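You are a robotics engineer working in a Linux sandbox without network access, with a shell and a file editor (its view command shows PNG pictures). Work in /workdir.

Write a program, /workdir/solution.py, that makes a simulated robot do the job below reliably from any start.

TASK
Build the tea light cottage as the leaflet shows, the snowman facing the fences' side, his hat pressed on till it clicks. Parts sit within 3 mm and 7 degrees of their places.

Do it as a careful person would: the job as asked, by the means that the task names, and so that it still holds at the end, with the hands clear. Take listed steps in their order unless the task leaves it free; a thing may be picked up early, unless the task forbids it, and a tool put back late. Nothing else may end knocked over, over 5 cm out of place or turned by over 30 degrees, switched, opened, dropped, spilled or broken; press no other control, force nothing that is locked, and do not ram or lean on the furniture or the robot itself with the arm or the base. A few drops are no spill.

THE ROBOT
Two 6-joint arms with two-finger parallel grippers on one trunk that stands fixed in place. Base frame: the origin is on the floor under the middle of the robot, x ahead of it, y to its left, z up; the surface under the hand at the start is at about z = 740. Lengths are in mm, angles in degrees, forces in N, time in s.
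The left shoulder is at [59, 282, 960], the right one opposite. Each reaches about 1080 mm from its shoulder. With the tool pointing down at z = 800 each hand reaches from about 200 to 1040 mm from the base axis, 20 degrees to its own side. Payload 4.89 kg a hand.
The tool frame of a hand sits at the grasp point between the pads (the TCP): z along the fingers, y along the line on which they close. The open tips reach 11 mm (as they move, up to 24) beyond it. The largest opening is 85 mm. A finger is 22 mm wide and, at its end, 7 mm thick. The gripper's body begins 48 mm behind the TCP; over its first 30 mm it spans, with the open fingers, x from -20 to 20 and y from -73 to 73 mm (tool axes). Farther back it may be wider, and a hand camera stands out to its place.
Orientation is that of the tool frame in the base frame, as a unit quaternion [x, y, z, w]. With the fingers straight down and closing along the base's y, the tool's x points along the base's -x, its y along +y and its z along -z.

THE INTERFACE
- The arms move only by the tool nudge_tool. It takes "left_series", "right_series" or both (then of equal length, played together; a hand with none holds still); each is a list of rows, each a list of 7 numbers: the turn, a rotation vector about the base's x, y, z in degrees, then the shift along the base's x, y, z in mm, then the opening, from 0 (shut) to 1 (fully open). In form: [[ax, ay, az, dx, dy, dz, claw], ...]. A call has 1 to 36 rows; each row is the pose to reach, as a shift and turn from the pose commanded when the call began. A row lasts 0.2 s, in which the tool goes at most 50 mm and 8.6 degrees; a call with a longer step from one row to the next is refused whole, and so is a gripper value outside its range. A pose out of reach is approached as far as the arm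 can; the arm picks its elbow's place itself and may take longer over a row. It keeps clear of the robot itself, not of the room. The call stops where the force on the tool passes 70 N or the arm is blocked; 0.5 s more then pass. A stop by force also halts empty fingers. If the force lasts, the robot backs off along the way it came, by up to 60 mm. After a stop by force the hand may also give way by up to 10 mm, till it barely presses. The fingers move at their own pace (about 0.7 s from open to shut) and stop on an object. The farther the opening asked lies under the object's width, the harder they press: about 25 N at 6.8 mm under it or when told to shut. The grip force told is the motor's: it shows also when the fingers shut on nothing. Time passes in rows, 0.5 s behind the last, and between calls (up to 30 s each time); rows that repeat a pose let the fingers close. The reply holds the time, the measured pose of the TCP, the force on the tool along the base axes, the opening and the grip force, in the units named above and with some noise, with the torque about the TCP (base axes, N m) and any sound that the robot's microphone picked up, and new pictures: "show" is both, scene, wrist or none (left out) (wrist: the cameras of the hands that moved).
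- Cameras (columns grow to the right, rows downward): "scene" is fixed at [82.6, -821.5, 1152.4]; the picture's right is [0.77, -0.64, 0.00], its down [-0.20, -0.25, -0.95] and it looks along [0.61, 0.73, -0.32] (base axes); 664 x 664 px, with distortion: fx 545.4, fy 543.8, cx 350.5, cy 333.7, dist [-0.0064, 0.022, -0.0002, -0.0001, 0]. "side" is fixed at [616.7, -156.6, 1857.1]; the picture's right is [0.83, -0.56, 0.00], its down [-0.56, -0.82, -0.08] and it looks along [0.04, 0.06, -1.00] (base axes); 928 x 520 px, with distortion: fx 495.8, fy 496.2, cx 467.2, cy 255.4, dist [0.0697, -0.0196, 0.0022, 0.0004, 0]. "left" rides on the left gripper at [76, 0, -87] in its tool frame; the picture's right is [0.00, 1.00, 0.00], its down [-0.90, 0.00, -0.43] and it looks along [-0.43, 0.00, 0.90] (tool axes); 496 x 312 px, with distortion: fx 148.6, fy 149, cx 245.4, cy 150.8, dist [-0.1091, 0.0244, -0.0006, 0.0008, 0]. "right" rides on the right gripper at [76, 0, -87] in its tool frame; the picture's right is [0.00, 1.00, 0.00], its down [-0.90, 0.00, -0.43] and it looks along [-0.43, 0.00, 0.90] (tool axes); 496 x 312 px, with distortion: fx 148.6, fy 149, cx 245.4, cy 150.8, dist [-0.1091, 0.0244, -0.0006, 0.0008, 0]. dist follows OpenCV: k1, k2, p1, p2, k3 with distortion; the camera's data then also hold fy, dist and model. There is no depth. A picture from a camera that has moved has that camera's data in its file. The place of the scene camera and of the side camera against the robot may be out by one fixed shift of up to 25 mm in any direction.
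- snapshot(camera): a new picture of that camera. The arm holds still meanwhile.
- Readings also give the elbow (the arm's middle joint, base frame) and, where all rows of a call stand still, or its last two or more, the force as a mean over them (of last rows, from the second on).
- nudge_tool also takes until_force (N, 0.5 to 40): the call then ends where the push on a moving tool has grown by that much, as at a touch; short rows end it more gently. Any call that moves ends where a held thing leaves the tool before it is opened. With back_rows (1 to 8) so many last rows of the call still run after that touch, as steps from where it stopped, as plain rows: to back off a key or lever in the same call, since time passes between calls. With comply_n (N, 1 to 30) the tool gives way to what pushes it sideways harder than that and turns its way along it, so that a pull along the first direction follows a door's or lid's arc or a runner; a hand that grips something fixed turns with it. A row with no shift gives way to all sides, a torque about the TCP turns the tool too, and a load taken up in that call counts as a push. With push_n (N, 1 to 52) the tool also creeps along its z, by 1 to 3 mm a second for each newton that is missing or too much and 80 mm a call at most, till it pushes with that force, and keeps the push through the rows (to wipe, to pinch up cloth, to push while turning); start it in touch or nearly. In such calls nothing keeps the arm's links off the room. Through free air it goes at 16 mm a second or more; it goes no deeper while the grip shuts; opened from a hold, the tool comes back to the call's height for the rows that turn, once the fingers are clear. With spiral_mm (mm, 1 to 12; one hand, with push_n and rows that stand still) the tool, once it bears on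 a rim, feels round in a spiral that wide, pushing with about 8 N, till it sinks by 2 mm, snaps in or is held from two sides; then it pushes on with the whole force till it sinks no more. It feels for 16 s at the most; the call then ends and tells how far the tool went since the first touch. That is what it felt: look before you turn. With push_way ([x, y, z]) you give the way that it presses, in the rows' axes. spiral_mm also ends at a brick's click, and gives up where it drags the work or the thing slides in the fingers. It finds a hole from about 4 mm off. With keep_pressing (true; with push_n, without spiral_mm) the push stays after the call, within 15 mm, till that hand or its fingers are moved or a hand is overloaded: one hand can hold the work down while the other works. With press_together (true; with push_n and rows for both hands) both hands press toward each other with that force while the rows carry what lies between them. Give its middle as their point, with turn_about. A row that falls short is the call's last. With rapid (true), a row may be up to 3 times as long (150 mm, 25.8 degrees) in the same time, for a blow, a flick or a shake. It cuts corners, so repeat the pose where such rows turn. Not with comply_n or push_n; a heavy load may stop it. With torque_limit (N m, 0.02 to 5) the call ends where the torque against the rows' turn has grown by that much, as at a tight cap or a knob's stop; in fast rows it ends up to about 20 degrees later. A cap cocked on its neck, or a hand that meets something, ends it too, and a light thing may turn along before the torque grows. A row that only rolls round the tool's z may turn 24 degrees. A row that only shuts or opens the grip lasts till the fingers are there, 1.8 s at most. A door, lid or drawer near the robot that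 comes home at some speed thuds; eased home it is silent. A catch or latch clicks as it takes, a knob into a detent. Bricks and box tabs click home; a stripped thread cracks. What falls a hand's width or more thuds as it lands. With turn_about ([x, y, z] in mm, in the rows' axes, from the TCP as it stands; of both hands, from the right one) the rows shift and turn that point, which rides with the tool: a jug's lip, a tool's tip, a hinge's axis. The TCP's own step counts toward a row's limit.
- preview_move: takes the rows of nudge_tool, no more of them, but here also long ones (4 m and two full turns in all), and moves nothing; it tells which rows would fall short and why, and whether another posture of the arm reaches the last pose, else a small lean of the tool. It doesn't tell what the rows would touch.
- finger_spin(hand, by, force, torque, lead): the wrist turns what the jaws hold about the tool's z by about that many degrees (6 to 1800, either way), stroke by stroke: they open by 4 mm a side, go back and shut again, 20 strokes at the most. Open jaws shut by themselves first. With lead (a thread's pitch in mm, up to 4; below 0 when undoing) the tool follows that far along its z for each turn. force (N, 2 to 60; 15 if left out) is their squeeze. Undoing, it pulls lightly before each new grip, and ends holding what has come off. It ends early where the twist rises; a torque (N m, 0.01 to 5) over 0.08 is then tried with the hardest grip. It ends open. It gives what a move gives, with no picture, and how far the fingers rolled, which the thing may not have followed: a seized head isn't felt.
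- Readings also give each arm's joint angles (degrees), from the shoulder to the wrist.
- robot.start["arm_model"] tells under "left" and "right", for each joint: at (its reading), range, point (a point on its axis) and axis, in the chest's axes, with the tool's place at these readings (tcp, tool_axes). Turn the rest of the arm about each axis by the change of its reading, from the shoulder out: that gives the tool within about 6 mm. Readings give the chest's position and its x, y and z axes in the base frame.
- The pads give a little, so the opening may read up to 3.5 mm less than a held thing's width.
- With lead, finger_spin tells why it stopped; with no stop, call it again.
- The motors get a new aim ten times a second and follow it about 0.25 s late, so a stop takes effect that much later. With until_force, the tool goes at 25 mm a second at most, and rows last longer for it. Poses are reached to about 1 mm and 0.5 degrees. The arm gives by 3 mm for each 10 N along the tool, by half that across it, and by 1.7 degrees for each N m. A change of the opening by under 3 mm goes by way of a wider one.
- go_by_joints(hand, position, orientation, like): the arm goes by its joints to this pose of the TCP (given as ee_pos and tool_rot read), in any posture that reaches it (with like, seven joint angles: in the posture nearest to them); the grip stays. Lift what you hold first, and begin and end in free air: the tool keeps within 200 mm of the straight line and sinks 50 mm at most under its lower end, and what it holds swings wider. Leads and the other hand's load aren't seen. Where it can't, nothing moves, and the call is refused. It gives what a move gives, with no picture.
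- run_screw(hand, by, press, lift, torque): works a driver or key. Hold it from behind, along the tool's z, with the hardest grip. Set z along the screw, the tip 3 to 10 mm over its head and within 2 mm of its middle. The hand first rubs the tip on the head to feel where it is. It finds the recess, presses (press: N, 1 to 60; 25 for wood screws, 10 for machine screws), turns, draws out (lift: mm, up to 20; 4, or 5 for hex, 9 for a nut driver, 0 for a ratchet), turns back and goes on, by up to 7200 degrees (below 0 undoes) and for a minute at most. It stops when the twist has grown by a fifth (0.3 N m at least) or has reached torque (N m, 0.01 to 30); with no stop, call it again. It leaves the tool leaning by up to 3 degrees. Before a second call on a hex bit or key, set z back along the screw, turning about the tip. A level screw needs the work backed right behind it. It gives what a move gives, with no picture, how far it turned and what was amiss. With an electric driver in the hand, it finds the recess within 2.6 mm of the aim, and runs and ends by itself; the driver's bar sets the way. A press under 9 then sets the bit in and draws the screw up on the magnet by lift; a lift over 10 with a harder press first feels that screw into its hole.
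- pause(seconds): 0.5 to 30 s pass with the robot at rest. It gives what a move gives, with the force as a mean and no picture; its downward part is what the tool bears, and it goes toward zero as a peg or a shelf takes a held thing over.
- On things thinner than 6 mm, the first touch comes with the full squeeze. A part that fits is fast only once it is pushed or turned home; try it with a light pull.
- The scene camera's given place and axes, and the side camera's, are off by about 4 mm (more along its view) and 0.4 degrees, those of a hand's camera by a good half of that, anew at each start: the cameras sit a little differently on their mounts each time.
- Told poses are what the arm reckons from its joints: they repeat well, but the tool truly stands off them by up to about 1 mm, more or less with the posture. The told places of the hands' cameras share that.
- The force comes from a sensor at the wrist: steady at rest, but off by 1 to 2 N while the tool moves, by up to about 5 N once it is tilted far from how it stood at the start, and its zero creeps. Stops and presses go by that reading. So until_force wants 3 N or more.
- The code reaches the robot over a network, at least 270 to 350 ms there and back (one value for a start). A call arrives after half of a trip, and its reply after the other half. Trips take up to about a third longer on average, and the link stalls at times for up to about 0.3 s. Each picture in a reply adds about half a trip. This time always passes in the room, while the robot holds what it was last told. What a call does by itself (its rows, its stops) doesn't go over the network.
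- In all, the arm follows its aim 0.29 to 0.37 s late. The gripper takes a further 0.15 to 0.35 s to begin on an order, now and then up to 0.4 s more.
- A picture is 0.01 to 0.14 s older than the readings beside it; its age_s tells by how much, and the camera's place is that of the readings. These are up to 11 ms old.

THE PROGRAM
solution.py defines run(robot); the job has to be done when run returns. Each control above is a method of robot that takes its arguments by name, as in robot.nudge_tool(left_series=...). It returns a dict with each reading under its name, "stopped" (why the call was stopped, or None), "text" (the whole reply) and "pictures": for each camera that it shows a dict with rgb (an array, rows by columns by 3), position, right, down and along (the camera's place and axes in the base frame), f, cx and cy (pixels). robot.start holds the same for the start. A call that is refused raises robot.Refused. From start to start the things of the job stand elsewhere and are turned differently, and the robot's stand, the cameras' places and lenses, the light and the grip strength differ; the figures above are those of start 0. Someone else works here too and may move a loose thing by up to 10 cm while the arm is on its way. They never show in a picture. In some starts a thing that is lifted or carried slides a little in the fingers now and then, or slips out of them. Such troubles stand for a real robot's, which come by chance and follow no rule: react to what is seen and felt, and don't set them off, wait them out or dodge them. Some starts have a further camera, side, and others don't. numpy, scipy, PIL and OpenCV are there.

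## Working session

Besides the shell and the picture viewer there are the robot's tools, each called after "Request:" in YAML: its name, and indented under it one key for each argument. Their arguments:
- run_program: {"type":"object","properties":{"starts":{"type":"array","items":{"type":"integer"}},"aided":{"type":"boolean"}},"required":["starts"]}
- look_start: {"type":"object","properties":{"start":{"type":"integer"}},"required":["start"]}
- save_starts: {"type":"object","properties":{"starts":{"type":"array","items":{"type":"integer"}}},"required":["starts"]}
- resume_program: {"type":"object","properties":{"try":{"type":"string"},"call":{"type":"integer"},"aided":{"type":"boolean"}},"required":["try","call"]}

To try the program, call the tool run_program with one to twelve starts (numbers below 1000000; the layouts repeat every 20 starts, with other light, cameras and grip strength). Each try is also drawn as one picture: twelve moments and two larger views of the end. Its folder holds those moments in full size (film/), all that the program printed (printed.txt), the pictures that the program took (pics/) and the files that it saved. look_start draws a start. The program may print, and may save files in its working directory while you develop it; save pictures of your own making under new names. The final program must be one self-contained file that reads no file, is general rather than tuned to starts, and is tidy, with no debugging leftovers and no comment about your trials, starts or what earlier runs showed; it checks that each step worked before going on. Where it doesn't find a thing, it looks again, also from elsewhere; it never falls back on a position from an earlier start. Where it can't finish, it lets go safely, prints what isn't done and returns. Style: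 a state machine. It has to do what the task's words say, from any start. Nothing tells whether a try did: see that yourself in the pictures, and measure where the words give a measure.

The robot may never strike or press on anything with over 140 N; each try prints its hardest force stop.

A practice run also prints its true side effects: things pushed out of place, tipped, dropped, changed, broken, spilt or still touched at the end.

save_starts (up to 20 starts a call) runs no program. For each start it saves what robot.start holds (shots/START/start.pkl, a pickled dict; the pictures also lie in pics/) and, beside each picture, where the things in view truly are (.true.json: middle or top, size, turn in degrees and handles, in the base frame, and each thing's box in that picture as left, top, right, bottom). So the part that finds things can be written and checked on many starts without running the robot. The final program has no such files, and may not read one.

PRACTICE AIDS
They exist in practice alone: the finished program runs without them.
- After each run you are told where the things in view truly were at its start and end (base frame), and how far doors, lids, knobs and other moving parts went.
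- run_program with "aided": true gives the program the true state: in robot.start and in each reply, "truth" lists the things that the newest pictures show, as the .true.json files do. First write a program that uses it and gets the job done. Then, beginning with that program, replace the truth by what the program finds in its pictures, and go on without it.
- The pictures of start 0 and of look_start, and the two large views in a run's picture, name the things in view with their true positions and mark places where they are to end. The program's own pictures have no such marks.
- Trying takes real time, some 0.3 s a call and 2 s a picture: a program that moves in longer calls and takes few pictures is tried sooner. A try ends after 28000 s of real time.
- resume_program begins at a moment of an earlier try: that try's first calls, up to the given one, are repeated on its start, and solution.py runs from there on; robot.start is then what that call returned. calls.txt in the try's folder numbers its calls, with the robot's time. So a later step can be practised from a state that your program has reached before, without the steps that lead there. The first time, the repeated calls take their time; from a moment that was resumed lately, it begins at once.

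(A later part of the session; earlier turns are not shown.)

```bash
cd /workdir; cat dev/lib.py; cat dev/t74.py; cat dev/z_dev.py; ls runs/021_start44; grep -n "def \|^class " src/c_vision.py src/a_geometry.py
```

```text
import glob,pickle,sys,time,re
import numpy as np
np.set_printoptions(precision=2,suppress=True,linewidth=170)
for f in sorted(glob.glob('/workdir/src/*.py')): exec(compile(open(f).read(),f,'exec'))
from mont import montage
def loadlog(run): return pickle.load(open(f'/workdir/runs/{run}/log.pkl','rb'))
def toolpose(rep,side): return pose(rep[side+'_ee_pos'],Rotation.from_quat(rep[side+'_tool_rot']).as_matrix())
def logviews(L,tags,cams=None):
    cams=cams or {s:Camera() for s in ('left','right','scene')}; V=[]; last={}
    for t,s,r in L:
        last.update(r); last['pictures']=r.get('pictures'); r=last
        if t in tags:
            for n,p in (r.get('pictures') or {}).items():
                if n in cams:
                    v=View(p,cams[n],Body('hand',hand_shape(int(round(min(r[s+'_width'],85)))),toolpose(r,s))); v.side=n; v.tag=t; V.append(v)
    return V
def overlay(view,bodies,scene=(),scale=4,pad=12,crop=None,gamma=1.0):
    O=Outline(bodies,view,[b for b in scene if b not in bodies]); px=view.project(O.points)
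    if crop is None:
        if not len(px): return np.zeros((10,10,3),'uint8')
        lo=np.maximum(px.min(0)-pad,0).astype(int); hi=np.minimum(px.max(0)+pad,view.size).astype(int)
    else: lo,hi=np.array(crop[:2]),np.array(crop[2:])
    im=view.rgb[lo[1]:hi[1],lo[0]:hi[0]]
    if scale>20: scale=scale/max(im.shape[:2])
    im=cv2.resize(np.ascontiguousarray(((im/255.)**gamma*255).astype('uint8')),None,fx=scale,fy=scale,interpolation=cv2.INTER_CUBIC)
    for p in px: cv2.circle(im,tuple(((p-lo+.5)*scale*16-8).round().astype(int)),14,(0,255,255),-1,cv2.LINE_AA,4)
    return im
def show(ims,cols,out='a'): montage(ims,cols,1,f'/workdir/pics/{out}.png')
SH={'plinth':plinth_pieces(),'post':post_pieces(),'side wall':wall_pieces(),'door':gable_pieces(1),'window':gable_pieces(0),'fence':fence_pieces(),'fir':fir_pieces(),'roof':roof_pieces(),'chimney':chimney_pieces(),'light':light_pieces(),'snowman':snowman_pieces(),'hat':hat_pieces(),'leaflet':leaflet_pieces(),'table':[(box(1500,1500,(-30,0)),'table')]}
SH={k:Shape(v) for k,v in SH.items()}
def truthbodies(T):
    out=[]
    for t in T:
        k=[n for n in list(SH)[:10] if n in t['name']]
        if not k: continue
        k=k[0]; S=SH[k]; P=shift(*t['centre'])@turn(Z,t['yaw'])@pose(-S.middle)
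        if k=='plinth': P[2,3]=740+PLINTH
        out.append(Body(k,S,P)); out[-1].t=t
    return out
def calibrated(s):
    L=loadlog(f'007_start{s}'); B=truthbodies(L[0][2]['truth']); V=logviews(L,['calib','survey'])
    for side in ('left','right'):
        W=[v for v in V if v.side==side]
        W[0].camera.white=table_white([v for v in W if v.tag=='survey'])
        fit(B[:1],W,[],(10,10,0,0,0,5),mount_spread=(3,3,8,.5,.5,.5),reaches=(6,4,2.5,1.5,1.5))
    return B,V
def ortho(V,P):
    ims=[]
    for v in V:
        px=v.project(P); ok=v.holds(px,3)&(px[...,1]<175)&(abs(px[...,0]-245)<200)
        im=sample(v.image,px); im[~ok]=np.nan; ims.append(im)
    import warnings; warnings.simplefilter('ignore')
    return np.nan_to_num(np.nanmedian(ims,0))

TAB=Body('table',TABLE,shift(600,0,740))

def drawn(view,bodies,scene,scale=1.25): return overlay(view,bodies,scene,scale=scale,crop=(0,0,496,250))
def errs(found,T):
    out=[]
    for t in T:
        c=[b for b in found if b.name.split()[-1] in t['name'] and (b.name in t['name'] or 'gable' not in b.name)]
        if not c: out.append(t['name'][-8:]+' MISSING'); continue
        b=min(c,key=lambda b:norm(b.middle-t['centre'])); d=b.middle-t['centre']; per=360/KINDS[b.name].symmetry
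        a=(heading(b.pose)-t['yaw']+per/2)%per-per/2 if per>20 else 0
        if norm(d)>4 or abs(a)>4 or abs(lean(b.pose)-t['tilt'])>4: out.append(f"{b.name} {d.round(1)} yaw{a:.0f} lean{lean(b.pose):.0f}/{t['tilt']}")
    return out
def cached(s,tags=('survey',)):
    bodies,cams=pickle.load(open(f'/workdir/cache/big{s}.pkl','rb')); L=loadlog(f'007_start{s}')
    return [TAB]+[Body(n,KINDS[n].shape,p) for n,p in bodies],logviews(L,tags,{k:Camera(*c) for k,c in cams.items()}),L[0][2]['truth']
class Run:
    """replay helper for z_dev logs"""
    def __init__(s,name):
        s.name=name; s.b={}; s.L=loadlog(name); s.calls={n:(kw,r) for t,n,kw,r in s.L if t=='call'}; s.states=[(n,k,d) for t,n,k,d in s.L if t=='state']; s.start=s.L[0][3]
    def state(s,n):
        """latest snapshot before call n"""
        return [x for x in s.states if x[0]<n][-1][2]
    def world(s,n):
        d=s.state(n); W=World(); W.bodies+=[Body(nm,KINDS[nm].shape,p.copy()) for nm,p in d['bodies'][1:]]; W.area=d['area']
        W.seats={W.bodies[i]:(W.bodies[c],o) for i,(c,o) in d['seats'].items()}
        W.part=W.bodies[d['part']] if d['part'] is not None else None; W.d=d; return W
    def view(s,n,d=None):
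        kw,r=s.calls[n]; side='left' if 'left_series' in kw else 'right'; p=dict(r['pictures'][side]); p['rgb']=cv2.imdecode(p['rgb'],1)
        d=d or s.state(max(n,s.states[0][0]+1)); T=toolpose(r,side); mount,white=d['cams'][side]
        if s.name<'011':
            if side not in s.b: s.b[side]=baseoff(s,side)
            T=pose(s.b[side])@T; mount=inv(T)@pose(p['position'],Rotation.from_matrix(np.transpose([p['right'],p['down'],p['along']])).as_matrix())@mount
        v=View(p,Camera(mount,white),hand_at(T,r[side+'_width'])); v.tool=T; v.truth=r.get('truth'); return v
    def pics(s,a=0,b=10**6): return [n for n,(kw,r) in s.calls.items() if r['pictures'] and a<=n<=b]
def sceneview(R,n,cam):
    kw,r=R.calls[n]; side='left' if 'left_series' in kw else 'right'; p=dict(r['pictures']['scene']); p['rgb']=cv2.imdecode(p['rgb'],1)
    v=View(p,cam,hand_at(toolpose(r,side),r[side+'_width'])); v.tool=toolpose(r,side); v.truth=r.get('truth'); return v
def scenecam(R,verbose=False):
    cam=Camera(); W=R.world(22); n0=[n for n in R.pics() if 'scene' in R.calls[n][1]['pictures']]; v=sceneview(R,n0[0],cam); v.n=n0[0]
    pts=np.array([(x,y,740) for x in range(320,900,10) for y in range(-500,400,10)],float); px=v.project(pts); c=sample(v.rgb,px[v.holds(px)]).astype(float)
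    cam.white=np.median(c[(np.ptp(c,axis=1)<0.22*c.max(1))&(c.mean(1)>.7*np.percentile(c.mean(1),80))],0)
    G=[b for b in W.bodies if b.name in ('plinth',*TRAYS) or b in W.seats]
    sh=Shape([(apply(b.pose,c),*col) for b in G for c,*col in b.shape.source])
    t=time.time(); m=merit(Body('all',sh,pose()),[v],W.without(*G),grid(36,1.5,v.pose[:3,0],v.pose[:3,1]))
    cam.mount=pose(-v.pose[:3,:3].T@m.body.pose[:3,3]); q=fit(G,[v],W.bodies,np.zeros(6),reaches=(4,2.5,1.5,1.5),mount_spread=(8,8,15,.5,.5,.5))
    if verbose: print(m.share,m.body.pose[:3,3],cam.mount[:3,3],rotation_vector(cam.mount),q,time.time()-t)
    return cam
def baseoff(R,sd):
    b=[]
    for n in R.pics():
        kw,r=R.calls[n]; side='left' if 'left_series' in kw else 'right'
        if side==sd: T=toolpose(r,side); b.append(np.array(r['pictures'][side]['position'])-T[:3,3]-T[:3,:3]@(75.7,0,-87))
    return np.median(b,0) if R.name<'011' else np.zeros(3)
def loadviews(R,kinds=('carry',)):
    """(n, world with the part at its pose as gripped, own view, truth entry) for each look with a load"""
    grip=None; B={sd:baseoff(R,sd) for sd in ('left','right')}
    for n,k,d in R.states:
        if k=='pick':
            b=B[d['side']]; T=toolpose(R.calls[n][1],d['side']); grip=d['grip']@pose((T[:3,:3].T@b)*(1,0,1))
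        if k in kinds and R.calls[n][1]['pictures']:
            W=R.world(n+1); v=R.view(n); p=W.part; p.pose=v.tool@inv(grip); W.grip=grip; W.b=b
            c=[t for t in v.truth if p.name.split()[-1] in t['name'] and (p.name in t['name'] or 'gable' not in p.name)]
            yield n,W,v,(min(c,key=lambda t:norm(p.middle-t['centre'])) if c else None)
class FakeRobot:
    Refused=RuntimeError
    def __init__(s,R,n):
        fake=dict(right=(1,0,0),down=(0,1,0),along=(0,0,1),position=(0,0,0))
        s.start=dict(R.start); s.start.update({k:v for k,v in R.calls[n][1].items() if k!='pictures'}); s.start['pictures']=dict(left=fake,right=fake)
def builder(R,n):
    B=Builder(FakeRobot(R,n)); W=B.world=R.world(n+1); W.area=W.area if W.area.shape==(2,2) else np.array([[280.,-650],[985,570]]); W.enclose()
    for a in B.arms: a.camera.mount,a.camera.white=W.d['cams'][a.side]
    return B
from lib import *
# regression: locate / in_place / missing on logged views with the new models
for name in sys.argv[1:]:
    Q=Run(name); o=[]
    for i,(n,s,d) in enumerate(Q.states):
        if s=='check' and d['part'] is None and len(d['built'])>len(Q.states[i-1][2]['built']):
            B=builder(Q,n); p=B.world.bodies[d['built'][-1]]; pd=Q.states[i-1][2]; B.world.seats.pop(p); B.goal=pd['goal']
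            B.move=Move(p,Place(B.plinth,pd['offset'],KINDS[p.name].entry,True),None,None,0,0); V=[Q.view(m) for m in Q.pics(Q.states[i-1][0]+1,n)]
            q=B.world.sight(B.plinth,V); o.append(f"{int(B.in_place(V))}{'' if q is not None else '!'}")
        if s=='inspect':
            B=builder(Q,n); V=[Q.view(m) for m in Q.pics(Q.states[i-1][0]+1,n)]; o.append(str((B.world.track(B.plinth,V),[B.world.bodies[k].name for k in d['built'] if B.world.missing(B.world.bodies[k],V)],[int(sum(Outline([B.world.bodies[k]],v,B.world.without(B.world.bodies[k])).share.sum() for v in V)) for k in d['built']])))
    print(name,*o)
Q=Run('017_start22')
for a,b,c in ((570,572,574),(583,585,587),(575,576,579)):
    W=Q.world(571); print(W.discover(['fence'],[Q.view(m) for m in Q.pics(b,c)],upright=False),W.bodies[-1].middle,heading(W.bodies[-1].pose))
    print(W.locate(W.bodies[-1],[Q.view(m) for m in Q.pics(590,594)]),W.bodies[-1].middle,heading(W.bodies[-1].pose))
B=builder(Q,616); m=B.plan([B.world.part],B.arms); t=m.part.pose@m.grip; print(m.cost,m.place.final,slant(t),hand_at(t,66).corners[:,2].min(),t[:3,3])


# ======== DEV ONLY ========
import pickle, time, traceback, os
np.set_printoptions(precision=1, suppress=True, linewidth=200)
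BB = []; LOG = []; OUT = open('dev.txt', 'w'); TRUTH = []
def say(*a): print(*a, file=OUT, flush=True)
class Spy:
    def __init__(s, robot): s.r = robot; s.start = robot.start; s.Refused = robot.Refused; s.n = 0
    def nudge_tool(s, **kw):
        t = time.time(); rep = s.r.nudge_tool(**kw); rep['wall'] = time.time() - t; s.n += 1; side = 'left' if 'left_series' in kw else 'right'
        if rep.get('truth'): TRUTH[:] = rep['truth']
        rec = {k: v for k, v in rep.items() if k != 'pictures'}
        rec['pictures'] = {n: dict(p, rgb=cv2.imencode('.png', np.asarray(p['rgb']))[1]) for n, p in (rep.get('pictures') or {}).items() if n != 'side'}
        LOG.append(('call', s.n, kw, rec))
        extra = [l for l in rep['text'].split('\n') if l.strip() and not l.startswith(('left_', 'right_', 'chest', 'time', 'left joints', 'right joints', 'stopped in'))]
        opts = {k: v for k, v in kw.items() if 'series' not in k and k != 'show'}
        if (opts and rep['stopped']) or rep['stopped'] or extra:
            say(f"    c{s.n} {list(opts.values())} z{rep[side+'_ee_pos'][2]} F{rep[side+'_contact_force']} T{rep[side+'_torque']} w{rep[side+'_width']}", 'F-STOP' if 'as much as was asked' in (rep['stopped'] or '') else (rep['stopped'] or '')[:150], ' | '.join(extra)[:200])
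        return rep
def terr(b):
    c = [t for t in TRUTH if b.name.split()[-1] in t['name'] and (b.name in t['name'] or 'gable' not in b.name)]
    if not c: return ''
    t = min(c, key=lambda t: norm(b.middle - t['centre'])); per = 360 / max(KINDS[b.name].symmetry, KINDS[b.name].lookalikes)
    return f"[err {b.middle - t['centre']} yaw {(heading(b.pose) - t['yaw'] + per / 2) % per - per / 2:.0f} tilt {lean(b.pose):.0f}/{t['tilt']}]"
def snapshot_state(B):
    w = B.world; idx = {b: i for i, b in enumerate(w.bodies)}
    return dict(bodies=[(b.name, b.pose.copy()) for b in w.bodies], seats={idx[p]: (idx[c], o) for p, (c, o) in w.seats.items() if p in idx}, built=[idx.get(p) for p in B.built],
                cams={a.side: (a.camera.mount, a.camera.white) for a in B.arms}, area=w.area, part=idx.get(B.move.part) if B.move else None,
                grip=B.arm.grip if B.arm else None, side=B.arm.side if B.arm else None, goal=getattr(B, 'goal', None), offset=B.move.place.offset if B.move else None, first_grip=B.arm.first_grip if B.arm else None)
def wrap(cls, name, post):
    f = getattr(cls, name)
    def g(s, *a, **k):
        t = time.process_time(); r = f(s, *a, **k); post(s, r, time.process_time() - t, *a); return r
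    setattr(cls, name, g)
def post_state(name):
    def post(B, r, dt, *a):
        n = B.arms[0].robot.n; LOG.append(('state', n, name, snapshot_state(B))); m = B.move; x = ''
        if name == 'survey': x = '\n'.join(f'   {b.name} {b.pose[:3,3]} {heading(b.pose):.0f} l{lean(b.pose):.0f} {terr(b)}' for b in B.world.bodies[1:] if b not in B.world.seats) + '\n' + str([a.camera.mount[:3, 3] for a in B.arms])
        if name == 'choose' and m and r is State.LOOK: x = f'=== {len(B.built)} {m.part.name} {m.arm.side} cost {m.cost:.1f} final {m.place.final}'
        if name == 'look' and m: x = f'{m.part.pose[:3,3]} l{lean(m.part.pose):.0f} {terr(m.part)} slant {slant(m.part.pose @ m.grip):.0f} w{m.width}'
        if name == 'pick': x = f'w {B.arm.width}'
        if name in ('seat', 'press') and B.arm.load: x = f'height {B.height():.1f} side {(inv(B.goal) @ B.arm.load.pose)[:2,3]} {heading(inv(B.goal) @ B.arm.load.pose):.1f}'
        if name == 'recover': x = LASTPRINT[0]
        if name not in ('carry', 'align') or r.name not in ('ALIGN', 'SEAT'): say(f'c{n} {name}->{r.name} {dt:.0f}s', x)
    return post
for _n in [s.name.lower() for s in State if s is not State.FINISH]: wrap(Builder, _n, post_state(_n))
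_sl = Builder.sight_load
def sight_load(B, view, jolted=False):
    p = B.arm.load; T = B.arm.tool; before = T @ inv(B.arm.first_grip); r = _sl(B, view, jolted)
    d = T[:3, :3].T @ (p.pose - before)[:3, 3]; rv = T[:3, :3].T @ rotation_vector(p.pose @ inv(before))
    say(f'    load foot{d} rot{rv} {terr(p)}'); return r
Builder.sight_load = sight_load
LASTPRINT = ['']; _print = print
def print(*a, **k):
    if 'file' not in k: LASTPRINT[0] = str(a[0])
    _print(*a, **k)
_tr = World.track
def track(W, c, views, *a, **k):
    before = c.pose; r = _tr(W, c, views, *a, **k)
    (not r or norm((c.pose - before)[:3,3]) > 1.5 or LASTFIT[0] < 0.62) and say(f'    track {c.name} {r} d{(c.pose - before)[:3,3]} {heading(c.pose @ inv(before)):.1f} q{LASTFIT[0]:.2f}'); return r
World.track = track
LASTFIT = [0]; _fit = fit
def fit(*a, **k):
    LASTFIT[0] = _fit(*a, **k); return LASTFIT[0]
wrap(World, 'strayed', lambda W, r, dt, *a: say(f'    strayed {r} sh{LASTMERIT[0]:.2f}'))
wrap(Builder, 'sight_place', lambda B, r, dt, *a: say(f'    place d{(inv(B.move.place.pose) @ r)[:3,3]} q{LASTFIT[0]:.2f}'))
wrap(World, 'settle', lambda W, r, dt, *a: say(f'    settle {r.body.name} sh{r.share:.2f} {r.body.pose[:3,3]} {heading(r.body.pose):.0f} l{lean(r.body.pose):.0f}'))
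wrap(Search, 'best', lambda S, r, dt, *a: say(f'    best {r.body.name} sh{r.share:.2f} g{r.gain:.0f} {r.body.pose[:3,3]} l{lean(r.body.pose):.0f} {dt:.0f}s'))
_mp = misplacement
def misplacement(part, place):
    r = _mp(part, place); e = inv(place) @ part.pose
    say(f'    placed {part.name} d{r[0]:.1f} a{r[1]:.1f} {e[:3,3]} {rotation_vector(e)} q{LASTFIT[0]:.2f}'); return r
def run(robot):
    t0 = time.time(); LOG.append(('start', 0, None, {k: v for k, v in robot.start.items() if k != 'pictures'}))
    try: BB.append(Builder(Spy(robot))); BB[0].run()
    except Exception: say(traceback.format_exc()); print(traceback.format_exc()[-600:])
    finally: say(f'real {time.time() - t0:.0f}s cpu {time.process_time():.0f}s'); pickle.dump(LOG, open('log.pkl', 'wb'))
_lo = Builder.lower
def lower(B, h, force, step):
    r = _lo(B, h, force, step); e = inv(B.goal) @ B.arm.load.pose
    if r: say(f'      landed {e[:3,3]} {heading(e):.1f} f{force}')
    return r
Builder.lower = lower
wrap(World, 'missing', lambda W, r, dt, *a: say(f'    inspect {a[0].name} {r} q{LASTFIT[0]:.2f}'))
wrap(Builder, 'calibrate', lambda B, r, dt, *a: say(f'    calib {r} q{LASTFIT[0]:.2f}'))
_mer = merit; LASTMERIT = [0]
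def merit(*a, **k):
    r = _mer(*a, **k); LASTMERIT[0] = r.share; return r
wrap(Builder, 'in_place', lambda B, r, dt, *a: say(f'    in_place {r} sh{LASTMERIT[0]:.2f}'))
calls.txt
dev.txt
film
film.png
log.pkl
pics
printed.txt
solution.py
src/c_vision.py:9:def pixel_rays(lens, width, height):
src/c_vision.py:18:def sample(image, pixels, method=cv2.INTER_LINEAR):
src/c_vision.py:27:class Camera:
src/c_vision.py:33:class View:
src/c_vision.py:36:    def __init__(self, picture, camera, hand):
src/c_vision.py:44:    def pose(self):
src/c_vision.py:48:    def eye(self):
src/c_vision.py:52:    def image(self):
src/c_vision.py:56:    def light(self):
src/c_vision.py:60:    def project(self, points):
src/c_vision.py:63:    def project_local(self, x, y, z):
src/c_vision.py:71:    def rays(self, pixels):
src/c_vision.py:74:    def exposed(self, colours):
src/c_vision.py:77:    def holds(self, pixels, margin=0):
src/c_vision.py:81:class Outline:
src/c_vision.py:84:    def __init__(self, bodies, view, scene, shadowed=False):
src/c_vision.py:120:    def responses(self, pixels, offsets):
src/c_vision.py:131:    def match(self, pixels, reach):
src/c_vision.py:143:    def jacobian(self, points, frame):
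src/c_vision.py:151:def fit(bodies, views, scene, spread, frame=None, reaches=(4, 2.5, 1.5), mount_spread=None, shadowed=False):
src/c_vision.py:195:def traits(image):
src/c_vision.py:204:class Merit:
src/c_vision.py:211:def imprint(body, view, scene, margin):
src/c_vision.py:225:    def shrunk(values):
src/c_vision.py:229:    def seen(colours):
src/c_vision.py:241:def merit(body, views, scene, shifts=np.zeros((1, 3))):
src/c_vision.py:261:def grid(reach, step, first=X, second=Y):
src/a_geometry.py:25:def pose(position=(0, 0, 0), axes=np.eye(3)):
src/a_geometry.py:32:def shift(x=0.0, y=0.0, z=0.0):
src/a_geometry.py:36:def turn(axis, degrees=1.0):
src/a_geometry.py:41:def turns(count):
src/a_geometry.py:46:def least_turn(direction, wanted):
src/a_geometry.py:50:def about(point, motion):
src/a_geometry.py:54:def apply(matrix, points):
src/a_geometry.py:58:def rotation_vector(matrix):
src/a_geometry.py:62:def twist(values):
src/a_geometry.py:67:def heading(matrix):
src/a_geometry.py:71:def lean(matrix):
src/a_geometry.py:75:def unit(vectors):
src/a_geometry.py:81:def box(x, y, z):
src/a_geometry.py:87:def plate(outline, half_thickness):
src/a_geometry.py:91:def lathe(profile, sides=20):
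src/a_geometry.py:98:def mirrored(outline):
src/a_geometry.py:102:class Shape:
src/a_geometry.py:105:    def __init__(self, pieces):
src/a_geometry.py:133:    def cast(self, eye, rays):
src/a_geometry.py:149:    def distance(self, points):
src/a_geometry.py:155:    def lighting(self):
src/a_geometry.py:163:    def skin(self):
src/a_geometry.py:176:    def frame(self):
src/a_geometry.py:183:def rays_passing(eye, rays, hubs, spans):
src/a_geometry.py:191:class Body:
src/a_geometry.py:197:    def middle(self):
src/a_geometry.py:201:    def corners(self):
src/a_geometry.py:204:    def at(self, new_pose):
src/a_geometry.py:208:def gap(body, obstacles, enough=15.0):
src/a_geometry.py:221:def trace(bodies, eye, rays):
```

```bash
cd /workdir; grep -n "=== 11" runs/021_start40/dev.txt | head; awk '/=== 11/{f=1} f' runs/021_start40/dev.txt | cut -c1-170 | head -70; echo ------; awk '/=== 11/{f=1} f' runs/021_start39/dev.txt | cut -c1-170 | head -60
```

```text
362:c341 choose->LOOK 0s === 11 roof right cost 1.7 final True
383:c363 choose->LOOK 1s === 11 roof left cost 4.8 final True
398:c373 choose->LOOK 2s === 11 roof right cost 6.1 final False
412:c385 choose->LOOK 2s === 11 roof right cost 6.2 final False
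426:c396 choose->LOOK 3s === 11 roof left cost 7.2 final False
440:c409 choose->LOOK 1s === 11 roof right cost 7.3 final False
454:c421 choose->LOOK 2s === 11 roof right cost 7.9 final False
468:c432 choose->LOOK 2s === 11 roof left cost 8.5 final False
482:c444 choose->LOOK 1s === 11 roof right cost 6.5 final False
496:c456 choose->LOOK 3s === 11 roof left cost 9.0 final False
c341 choose->LOOK 0s === 11 roof right cost 1.7 final True
    settle roof sh0.76 [ 752.6 -459.1  806.2] 91 l7
    settle roof sh0.76 [ 752.6 -459.1  806.2] 91 l7
    settle roof sh0.76 [ 752.6 -459.1  806.2] -89 l7
    settle roof sh0.37 [ 754.8 -469.3  777.2] 91 l129
    settle roof sh0.30 [ 737.1 -470.9  777.7] 63 l129
    settle roof sh0.74 [ 752.7 -459.   806.3] 91 l7
    settle roof sh0.74 [ 752.7 -459.1  806.3] 91 l7
    settle roof sh0.74 [ 752.6 -459.1  806.3] -89 l7
    settle roof sh0.35 [ 754.6 -466.6  776.7] 91 l129
    settle roof sh0.25 [ 736.6 -463.4  777.4] 31 l129
c347 look->PICK 15s [ 752.7 -459.   806.3] l7 [err [-0.4  0.7  1.1] yaw -0 tilt 7/7] slant 7 w14
    strayed False sh0.70
c352 pick->CARRY 0s w 14.1
  FUZZ drop roof at 24/26 [612.3  32.1 968.7]
    c355 [] z1010.3 F[0.1, -0.2, 0.1] T[0.05, 0.03, 0.0] w39.3  heard: thud
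c358 recover->SEARCH 0s Step 12: the roof has slipped.
    best plinth sh-6.45 g-7525 [610.8  12.  760. ] l0 5s
    track plinth False d[0. 0. 0.] 0.0 q0.11
    best roof sh0.60 g2057 [599.8  35.3 820.7] l1 4s
c363 search->CHOOSE 10s 
c363 choose->LOOK 1s === 11 roof left cost 4.8 final True
    settle roof sh0.64 [602.9  34.7 823.4] 74 l5
    settle roof sh0.78 [615.7  38.5 822.7] 121 l90
    settle roof sh0.77 [594.1  49.8 821.9] -151 l90
    settle roof sh0.67 [602.5  50.3 781.6] -93 l129
    settle roof sh0.67 [606.6  43.2 781.6] -118 l129
    settle roof sh0.69 [617.8  35.3 821.8] 121 l90
    settle roof sh0.75 [608.7  45.4 821.9] 179 l90
    settle roof sh0.73 [593.9  42.2 822.3] -150 l90
    settle roof sh0.65 [604.7  46.6 781.3] -96 l129
    settle roof sh0.61 [598.5  44.4 781.4] -61 l129
c369 look->PICK 26s [608.7  45.4 821.9] l90 [err [ -3.6  -1.8 -47.1] yaw 8 tilt 90/0] slant 0 w5
    strayed False sh0.47
    c372 [6] z881.2 F[1.8, -0.3, -0.4] T[-0.04, 0.01, -0.01] w17.2 F-STOP 
c373 recover->CHOOSE 0s Step 12: the fingers met something over the roof.
c373 choose->LOOK 2s === 11 roof right cost 6.1 final False
    settle roof sh0.75 [610.9  47.3 821.9] -178 l90
    settle roof sh0.75 [594.1  24.9 822. ] -61 l90
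    settle roof sh0.74 [624.5  22.2 822.1] 61 l90
    settle roof sh0.57 [613.   19.8 781.3] 124 l129
    settle roof sh0.56 [597.8  44.3 781.5] -56 l129
    settle roof sh0.76 [614.6  46.7 822.1] -179 l90
    settle roof sh0.75 [610.4  47.  821.7] 178 l90
    settle roof sh0.72 [601.2  42.5 821.9] -146 l90
    settle roof sh0.61 [607.6  38.9 781.3] -61 l129
    settle roof sh0.58 [600.6  42.8 781.6] -35 l129
c381 look->PICK 20s [614.6  46.7 822.1] l90 [err [  3.9  -0.5 -46.9] yaw 10 tilt 90/0] slant 0 w5
    c384 [6] z874.2 F[1.2, 0.4, 0.7] T[-0.09, 0.01, 0.0] w16.8 F-STOP 
c385 recover->CHOOSE 0s Step 12: the fingers met something over the roof.
c385 choose->LOOK 2s === 11 roof right cost 6.2 final False
    settle roof sh0.74 [611.5  47.1 821.9] -178 l90
    settle roof sh0.73 [611.4  46.4 822. ] -179 l90
    settle roof sh0.74 [625.6  22.9 822. ] 59 l90
    settle roof sh0.58 [604.7  41.2 781.5] -63 l129
    settle roof sh0.57 [610.2  31.6 817.5] -7 l0
    settle roof sh0.72 [616.1  47.6 822. ] -180 l90
    settle roof sh0.74 [616.5  52.2 822.1] 179 l90
    settle roof sh0.71 [599.   43.4 821.8] -146 l90
    settle roof sh0.52 [600.7  42.3 781.5] -61 l129
    settle roof sh0.52 [612.2  35.3 817.5] 90 l0
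c392 look->PICK 23s [616.1  47.6 822. ] l90 [err [  4.2   0.4 -47. ] yaw 9 tilt 90/0] slant 0 w5
    c395 [6] z873.7 F[0.0, 0.8, 0.2] T[-0.12, -0.01, -0.01] w16.8 F-STOP 
c396 recover->CHOOSE 0s Step 12: the fingers met something over the roof.
c396 choose->LOOK 3s === 11 roof left cost 7.2 final False
    settle roof sh0.71 [615.9  50.1 822.2] 177 l90
    settle roof sh0.76 [631.5  42.  822.1] 118 l90
    settle roof sh0.74 [615.3  16.2 822. ] -0 l90
    settle roof sh0.59 [619.5  44.3 781.6] -93 l129
    settle roof sh0.59 [610.1  40.4 781.4] -59 l129
------
c346 choose->LOOK 0s === 11 roof right cost 1.8 final True
    settle roof sh0.72 [ 772.8 -451.4  809.4] -175 l10
    settle roof sh0.72 [ 772.9 -451.4  809.3] 5 l10
    settle roof sh0.72 [ 772.9 -451.4  809.3] -175 l10
    settle roof sh0.03 [ 781.4 -444.1  761.6] -155 l129
    settle roof sh0.02 [ 784.3 -439.6  761.3] -116 l129
    settle roof sh0.72 [ 773.  -451.4  809.4] -175 l10
    settle roof sh0.72 [ 773.  -451.3  809.4] 5 l10
    settle roof sh0.72 [ 773.  -451.3  809.4] -175 l10
    settle roof sh0.06 [ 765.4 -434.6  761.6] -62 l129
    settle roof sh-0.15 [ 792.7 -432.8  802. ] 153 l90
c353 look->PICK 10s [ 773.  -451.4  809.4] l10 [err [-1.   0.2  0.4] yaw 0 tilt 10/10] slant 10 w14
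    strayed False sh0.69
c358 pick->CARRY 0s w 14.1
  FUZZ drop roof at 22/25 [558.3 -18.4 970. ]
c364 recover->SEARCH 0s Step 12: the roof has slipped.
    best plinth sh-7.57 g-7670 [563.9  28.1 760. ] l0 4s
    track plinth False d[0. 0. 0.] -0.0 q0.15
    best roof sh0.56 g1673 [555.7   9.5 817.5] l0 3s
c367 search->CHOOSE 8s 
c367 choose->LOOK 0s === 11 roof left cost 1.3 final True
    settle roof sh0.42 [554.7   7.9 817.5] -84 l0
    settle roof sh0.72 [550.2  29.6 822. ] -148 l90
    settle roof sh0.73 [565.5  15.1 822.1] 115 l90
    settle roof sh0.56 [545.8   4.8 781.6] 27 l129
    settle roof sh0.54 [541.3   5.3 781.2] -1 l129
    settle roof sh0.71 [547.3  30.1 821.9] -147 l90
    settle roof sh0.74 [572.6  21.8 821.9] 119 l90
    settle roof sh0.71 [548.   27.3 822.2] -149 l90
    settle roof sh0.47 [556.4  28.5 781.4] -94 l129
    settle roof sh0.52 [561.3  19.4 823.5] 1 l1
c375 look->PICK 16s [547.3  30.1 821.9] l90 [err [-36.9  41.2 -33.1] yaw 27 tilt 90/45] slant 0 w5
    strayed True sh-0.61
c379 recover->CHOOSE 0s Step 12: the roof has been moved.
c379 choose->LOOK 2s === 11 roof right cost 4.6 final False
    settle roof sh-0.16 [548.   28.6 821.7] -141 l90
    settle roof sh0.01 [554.4  14.1 817.5] 118 l0
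    settle roof sh0.01 [554.1  14.  817.5] -62 l0
    settle roof sh-0.05 [549.   14.8 781.5] 54 l129
    settle roof sh-0.09 [558.3   8.8 781.6] 119 l129
    best roof sh0.12 g255 [615.1 -25.7 817.5] l0 4s
    settle roof sh0.13 [611.2 -24.8 817.4] -22 l0
    settle roof sh0.13 [618.7 -23.7 817.6] 150 l0
    settle roof sh0.14 [617.9 -24.2 817.4] -30 l0
    settle roof sh-0.08 [616.  -19.4 781.5] -60 l129
    settle roof sh0.11 [612.4 -12.6 822.2] 180 l90
c385 recover->CHOOSE 0s Step 12: the roof is not where it was.
c385 choose->SEARCH 0s 
    track plinth True d[ 0.2 -0.3 -0.6] 0.0 q0.49
    best roof sh0.29 g395 [647.   -1.6 781.5] l129 4s
    best roof sh0.29 g395 [647.   -1.6 781.5] l129 3s
    best roof sh0.29 g394 [647.   -1.6 781.5] l129 4s
c391 search->CHOOSE 12s 
c391 choose->LOOK 1s === 11 roof right cost 8.5 final False
    settle roof sh0.60 [645.3  -0.3 781.1] -114 l129
    settle roof sh0.46 [638.8  -9.1 817.5] 91 l0
    settle roof sh0.45 [638.7 -10.6 817.6] -89 l0
    settle roof sh0.60 [645.3  -0.3 781.1] -114 l129
    settle roof sh0.35 [640.    2.4 781.4] -87 l129
    settle roof sh0.30 [645.3  -0.3 781.1] -114 l129
```

```bash
cd /workdir; sed -n 1,264p src/c_vision.py | sed -n 148,264p; sed -n 205,222p src/a_geometry.py
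```

```text
        return np.hstack([gradient, np.radians(np.cross(apply(inv(frame), points), gradient))])


def fit(bodies, views, scene, spread, frame=None, reaches=(4, 2.5, 1.5), mount_spread=None, shadowed=False):
    """Moves the bodies, as one, so that their edges fall on those in the views.

    spread is the prior's deviation for three shifts and three turns in the frame. With
    mount_spread the error of the camera's mount is fitted too. Returns which part of the
    edges that tell about these motions was found in place.
    """
    frame = pose(bodies[0].middle) if frame is None else frame
    scene = [body for body in scene if body not in bodies]
    prior = 1 / np.maximum(np.r_[spread, mount_spread or np.zeros(6)], 1e-4) ** 2
    state, camera = np.zeros(12), views[0].camera
    first_poses, first_mount = [body.pose for body in bodies], camera.mount
    motion = np.eye(4)
    for reach in reaches:
        outlines = [Outline(bodies, view, scene, shadowed) for view in views]
        outlines = [(outline, apply(inv(motion), outline.points)) for outline in outlines]
        for _ in range(3):
            rows, misses, weights, strengths, expected = [np.zeros((0, 12))], [[]], [[]], [[]], [[]]
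            for outline, first_points in outlines:
                points = apply(motion, first_points)
                miss, strength = outline.match(outline.view.project(points), reach)
                rows.append(np.hstack([outline.jacobian(points, frame),
                                       -outline.jacobian(points, outline.view.pose)]))
                misses.append(miss)
                weights.append(outline.share * strength ** 2 / (strength ** 2 + 0.06 ** 2) / 0.6 ** 2)
                strengths.append(strength)
                expected.append(outline.share * norm(outline.step, axis=1).clip(0.2, 0.4) ** 2)
            rows, misses, weights, expected = map(np.concatenate, (rows, misses, weights, expected))
            change = np.zeros(12)
            for scale in (0.6, 0.4, 0.3, 0.3):
                robust = weights / (1 + ((misses - rows @ change) / (scale * reach)) ** 2)
                information = rows.T * robust @ rows + np.diag(prior)
                change = np.linalg.solve(information, rows.T * robust @ misses - prior * state)
            state += change
            motion = frame @ twist(state[:6]) @ inv(frame)
            for body, first_pose in zip(bodies, first_poses):
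                body.pose = motion @ first_pose
            if mount_spread:
                camera.mount = first_mount @ twist(state[6:])
    met = (np.abs(misses - rows @ change) < 0.8) & (np.concatenate(strengths) > 0.025)
    expected *= np.sqrt(rows ** 2 @ (1 / prior))
    return expected @ met / (expected.sum() + 1e-6)


def traits(image):
    """Brightness contrast and hue, in which shadows count for little."""
    red, green, blue = np.moveaxis(np.log(image + 0.2), 2, 0)
    brightness = (red + green + blue) / 3
    return np.dstack([brightness - 0.8 * cv2.GaussianBlur(brightness, (0, 0), 3.5),
                      1.2 * (red - green), 1.2 * (green - blue)])


@dataclass
class Merit:
    """How much better the views are explained with a body than without it."""
    gain: float  # the fall of the squared error
    share: float  # which part of the error around the body that is
    body: Body


def imprint(body, view, scene, margin):
    """In a window round the body: what it adds, what the scene leaves unexplained, its pixels."""
    pixels = view.project(body.corners)
    low = np.maximum(pixels.min(0) - margin, 0).astype(int)
    high = np.minimum(pixels.max(0) + margin + 1, view.size).astype(int)
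    if (high - low).min() < margin + 4:
        return None
    fine = 2 if np.prod(high - low) < 9000 else 1
    columns, rows = ((np.arange(a * fine, b * fine) + 0.5) / fine - 0.5 for a, b in zip(low, high))
    rays = view.rays(np.dstack(np.meshgrid(columns, rows)).reshape(-1, 2))
    near, owner, _, behind = trace([view.hand, *scene], view.eye, rays)
    own_near, _, _, own = trace([body], view.eye, rays)
    covered = own_near > near

    def shrunk(values):
        image = values.reshape(len(rows), len(columns), -1).astype('f4')
        return cv2.resize(image, tuple(high - low), interpolation=cv2.INTER_AREA)

    def seen(colours):
        blurred = cv2.GaussianBlur(shrunk(colours ** GAMMA), (0, 0), 0.9) ** (1 / GAMMA)
        return traits(view.exposed(blurred)).astype('f4')

    around = np.ones((5, 5))
    clear = (cv2.dilate(shrunk((owner == 0) & ~covered), around) == 0)[..., None]
    counted = (cv2.dilate(shrunk(covered), around) > 0)[..., None] & clear
    without = seen(behind)
    return ((seen(np.where(covered[:, None], own, behind)) - without) * counted,
            (traits(view.image[low[1]:high[1], low[0]:high[0]]) - without) * clear, counted.astype('f4'))


def merit(body, views, scene, shifts=np.zeros((1, 3))):
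    """The merit of the body at the best of some small shifts."""
    scene = [other for other in scene if other is not body]
    product, unexplained, energy = np.zeros(len(shifts)), np.zeros(len(shifts)), 0.0
    for view in views:
        moves = (view.project(body.middle + shifts) - view.project(body.middle)).clip(-40, 40)
        pad = int(np.ceil(np.abs(moves).max()))
        layers = imprint(body, view, scene, 8 + pad)
        if layers:
            added, rest, counted = layers
            rest = np.pad(rest, ((pad, pad), (pad, pad), (0, 0)))
            product += sample(cv2.matchTemplate(rest, added, cv2.TM_CCORR), moves + pad)
            unexplained += sample(cv2.matchTemplate((rest ** 2).sum(2), counted, cv2.TM_CCORR), moves + pad)
            energy += (added ** 2).sum()
    gain = 2 * product - energy
    share = gain / (unexplained + 8)
    k = (share - 0.002 * norm(shifts, axis=1)).argmax()
    return Merit(gain[k], share[k], body.at(pose(shifts[k]) @ body.pose))


def grid(reach, step, first=X, second=Y):
    """Shifts that cover a square."""
    steps = np.arange(-reach, reach + step / 2, step)
    return np.array([a * first + b * second for a in steps for b in steps])
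        return Body(self.name, self.shape, new_pose)


def gap(body, obstacles, enough=15.0):
    """A lower bound on the body's distance from the obstacles, up to what is enough."""
    middle = body.middle
    for other in obstacles:
        if enough > -3 and norm(other.middle - middle) < body.shape.radius + other.shape.radius + enough:
            for first, second in ((body, other), (other, body)):
                points = apply(inv(second.pose) @ first.pose, first.shape.frame)
                near = (np.abs(points - second.shape.middle) < second.shape.half + enough).all(1)
                if near.any():
                    enough = min(enough, second.shape.distance(points[near]).min())
    return enough


def trace(bodies, eye, rays):
    """Per ray: inverse range, index of the body hit (-1: none), colour class and shaded colour."""
```

```bash
cd /workdir; grep -n "FUZZ" runs/021_start44/dev.txt | head; awk '/=== 5 /{f=1} f' runs/021_start44/dev.txt | cut -c1-170 | head -75
```

```text
39:  FUZZ drop tea light at 5/9 [578.7 -61.4 817.1]
158:  FUZZ drop post at 21/21 [638.5 -90.7 837.6]
224:  FUZZ drop window gable at 9/20 [701.8 219.8 982.4]
330:  FUZZ drop door gable at 10/13 [652.2  47.8 932.2]
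c190 choose->LOOK 0s === 5 window gable left cost 1.6 final True
c192 look->PICK 0s [684.2 330.6 746.6] l0 [err [0.2 0.4 0.6] yaw -0 tilt 0/0] slant 0 w6
c197 pick->CARRY 0s w 6.1
  FUZZ drop window gable at 9/20 [701.8 219.8 982.4]
    c199 [] z1036.3 F[-0.5, 0.8, -0.2] T[-0.12, -0.06, 0.01] w30.7  heard: thud
c202 recover->SEARCH 0s Step 6: the window gable has slipped.
    best window gable sh0.78 g1308 [706.  127.2 740. ] l0 3s
c205 search->CHOOSE 4s 
c205 choose->LOOK 0s === 5 window gable left cost 1.6 final True
    settle window gable sh0.63 [706.  127.1 739.9] -93 l0
    settle window gable sh0.63 [706.  127.1 739.9] 87 l0
    settle window gable sh0.62 [706.  127.1 739.9] -93 l0
    settle window gable sh-0.75 [718.1  64.7 743. ] 179 l90
    settle window gable sh-0.78 [725.5 188.7 743. ] -7 l90
    settle window gable sh0.64 [706.1 127.1 739.8] -93 l0
    settle window gable sh0.64 [706.  127.1 739.8] 87 l0
    settle window gable sh0.64 [706.  127.1 739.8] -93 l0
    settle window gable sh-0.66 [701.2 184.6 743.1] 4 l90
    settle window gable sh-0.71 [709.1  64.6 743.1] -178 l90
c211 look->PICK 10s [706.1 127.1 739.8] l0 [err [0.1 2.1 2.8] yaw -4 tilt 0/87] slant 0 w6
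    strayed False sh0.72
    c216 [] z890.1 F[-0.2, -0.5, -0.2] T[0.06, -0.03, 0.02] w0.0 stopped in row 7 (left hand): the held thing left the tool; the commanded pose is now the measured one 
c217 recover->SEARCH 0s Step 6: the window gable has slipped.
    best window gable sh0.65 g1557 [707.4 128.4 740. ] l0 3s
c221 search->CHOOSE 5s 
c221 choose->LOOK 0s === 5 window gable left cost 1.6 final True
    settle window gable sh0.62 [707.3 127.1 739.9] 87 l0
    settle window gable sh0.62 [707.3 127.1 739.9] 87 l0
    settle window gable sh0.62 [707.3 127.1 739.9] -93 l0
    settle window gable sh-0.82 [728.4  69.8 743. ] -178 l90
    settle window gable sh-0.88 [718.3 195.5 743. ] 2 l90
    settle window gable sh0.64 [707.1 127.1 739.9] 87 l0
    settle window gable sh0.64 [707.1 126.9 739.8] 87 l0
    settle window gable sh0.64 [707.1 126.9 739.8] -93 l0
    settle window gable sh-0.67 [701.4 184.7 743. ] 4 l90
    settle window gable sh-0.73 [707.4  64.5 743. ] 179 l90
c227 look->PICK 11s [707.1 127.1 739.9] l0 [err [0.1 2.1 2.9] yaw -5 tilt 0/87] slant 0 w6
    strayed False sh0.74
c232 pick->CARRY 0s w 6.1
    load foot[0.1 0.2 0.6] rot[-0.   0.   0.5] [err [-0.7  2.   2.8] yaw -5 tilt 0/87]
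    place d[-0.9  0.1 -0.1] q0.85
    load foot[0.  0.1 0. ] rot[-0.   0.   0.5] [err [-0.2  2.3  2.7] yaw -4 tilt 0/87]
    place d[-0.6 -0.1 -0.1] q0.82
    c237 [6] z931.0 F[-0.7, -0.6, -0.5] T[0.05, -0.09, 0.0] w6.1 F-STOP 
      landed [ 0.5 -1.4 56.5] -0.1 f6
    c238 [13] z911.5 F[-0.7, -1.1, 1.4] T[-0.06, -0.07, 0.0] w6.1 F-STOP 
      landed [-0.8 -0.9 37. ] -0.1 f13
    load foot[ 2.7  0.2 -0. ] rot[-0.   1.5  0.7] [err [  0.5 -13.2  -2.8] yaw -1 tilt 1/112]
c239 seat->ALIGN 0s height 81.3 side [-2.4 -0.1] -0.4
    load foot[ 0.1 -0.   0.3] rot[ 0.  0. -0.] [err [  0.3 -13.2  -3.2] yaw -2 tilt 0/113]
    place d[-0.5  0.1 -0.1] q0.83
    c243 [6] z918.1 F[-1.2, -0.6, 0.6] T[0.03, -0.18, -0.01] w6.1 F-STOP 
      landed [ 0.1 -0.5 43.4] 0.2 f6
c245 seat->CHECK 0s height -13.8 side [0.5 0. ] 0.2
    place d[-0.6  0.2 -0.3] q0.75
    placed window gable d2.7 a5.5 [-1.3 -1.7  2.1] [0.1 1.3 5.3] q0.53
    in_place False sh0.74
    place d[-0.5 -0.1 -0.4] q0.76
    placed window gable d4.1 a5.1 [ 2.3 -0.6  4. ] [-0.1 -1.3  4.9] q0.34
    in_place False sh0.74
c252 recover->CHOOSE 0s Step 6: the window gable is not in its place.
c252 choose->LOOK 0s === 5 window gable right cost 1.7 final True
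    settle window gable sh-0.00 [725.7 -25.3 760.2] 93 l0
    settle window gable sh0.55 [724.7  -8.1 750. ] 93 l0
    settle window gable sh0.55 [724.8  -8.1 749.9] -87 l0
    settle window gable sh0.35 [724.8 -11.2 760.2] 93 l0
    settle window gable sh0.39 [724.7  -8.1 760.2] -87 l0
    best window gable sh0.74 g1913 [724.    2.1 747.1] l8 3s
    settle window gable sh0.72 [723.9  17.4 749.9] -88 l0
    settle window gable sh0.71 [723.8  18.9 750. ] 92 l0
    settle window gable sh0.72 [723.8  18.4 749.9] -88 l0
    settle window gable sh0.59 [723.9  12.9 760.2] 92 l0
    settle window gable sh0.59 [723.8  12.9 760.2] -88 l0
c259 recover->CHOOSE 0s Step 6: the window gable lies otherwise than it seemed.
c259 choose->LOOK 0s === 5 window gable left cost 2.6 final True
```

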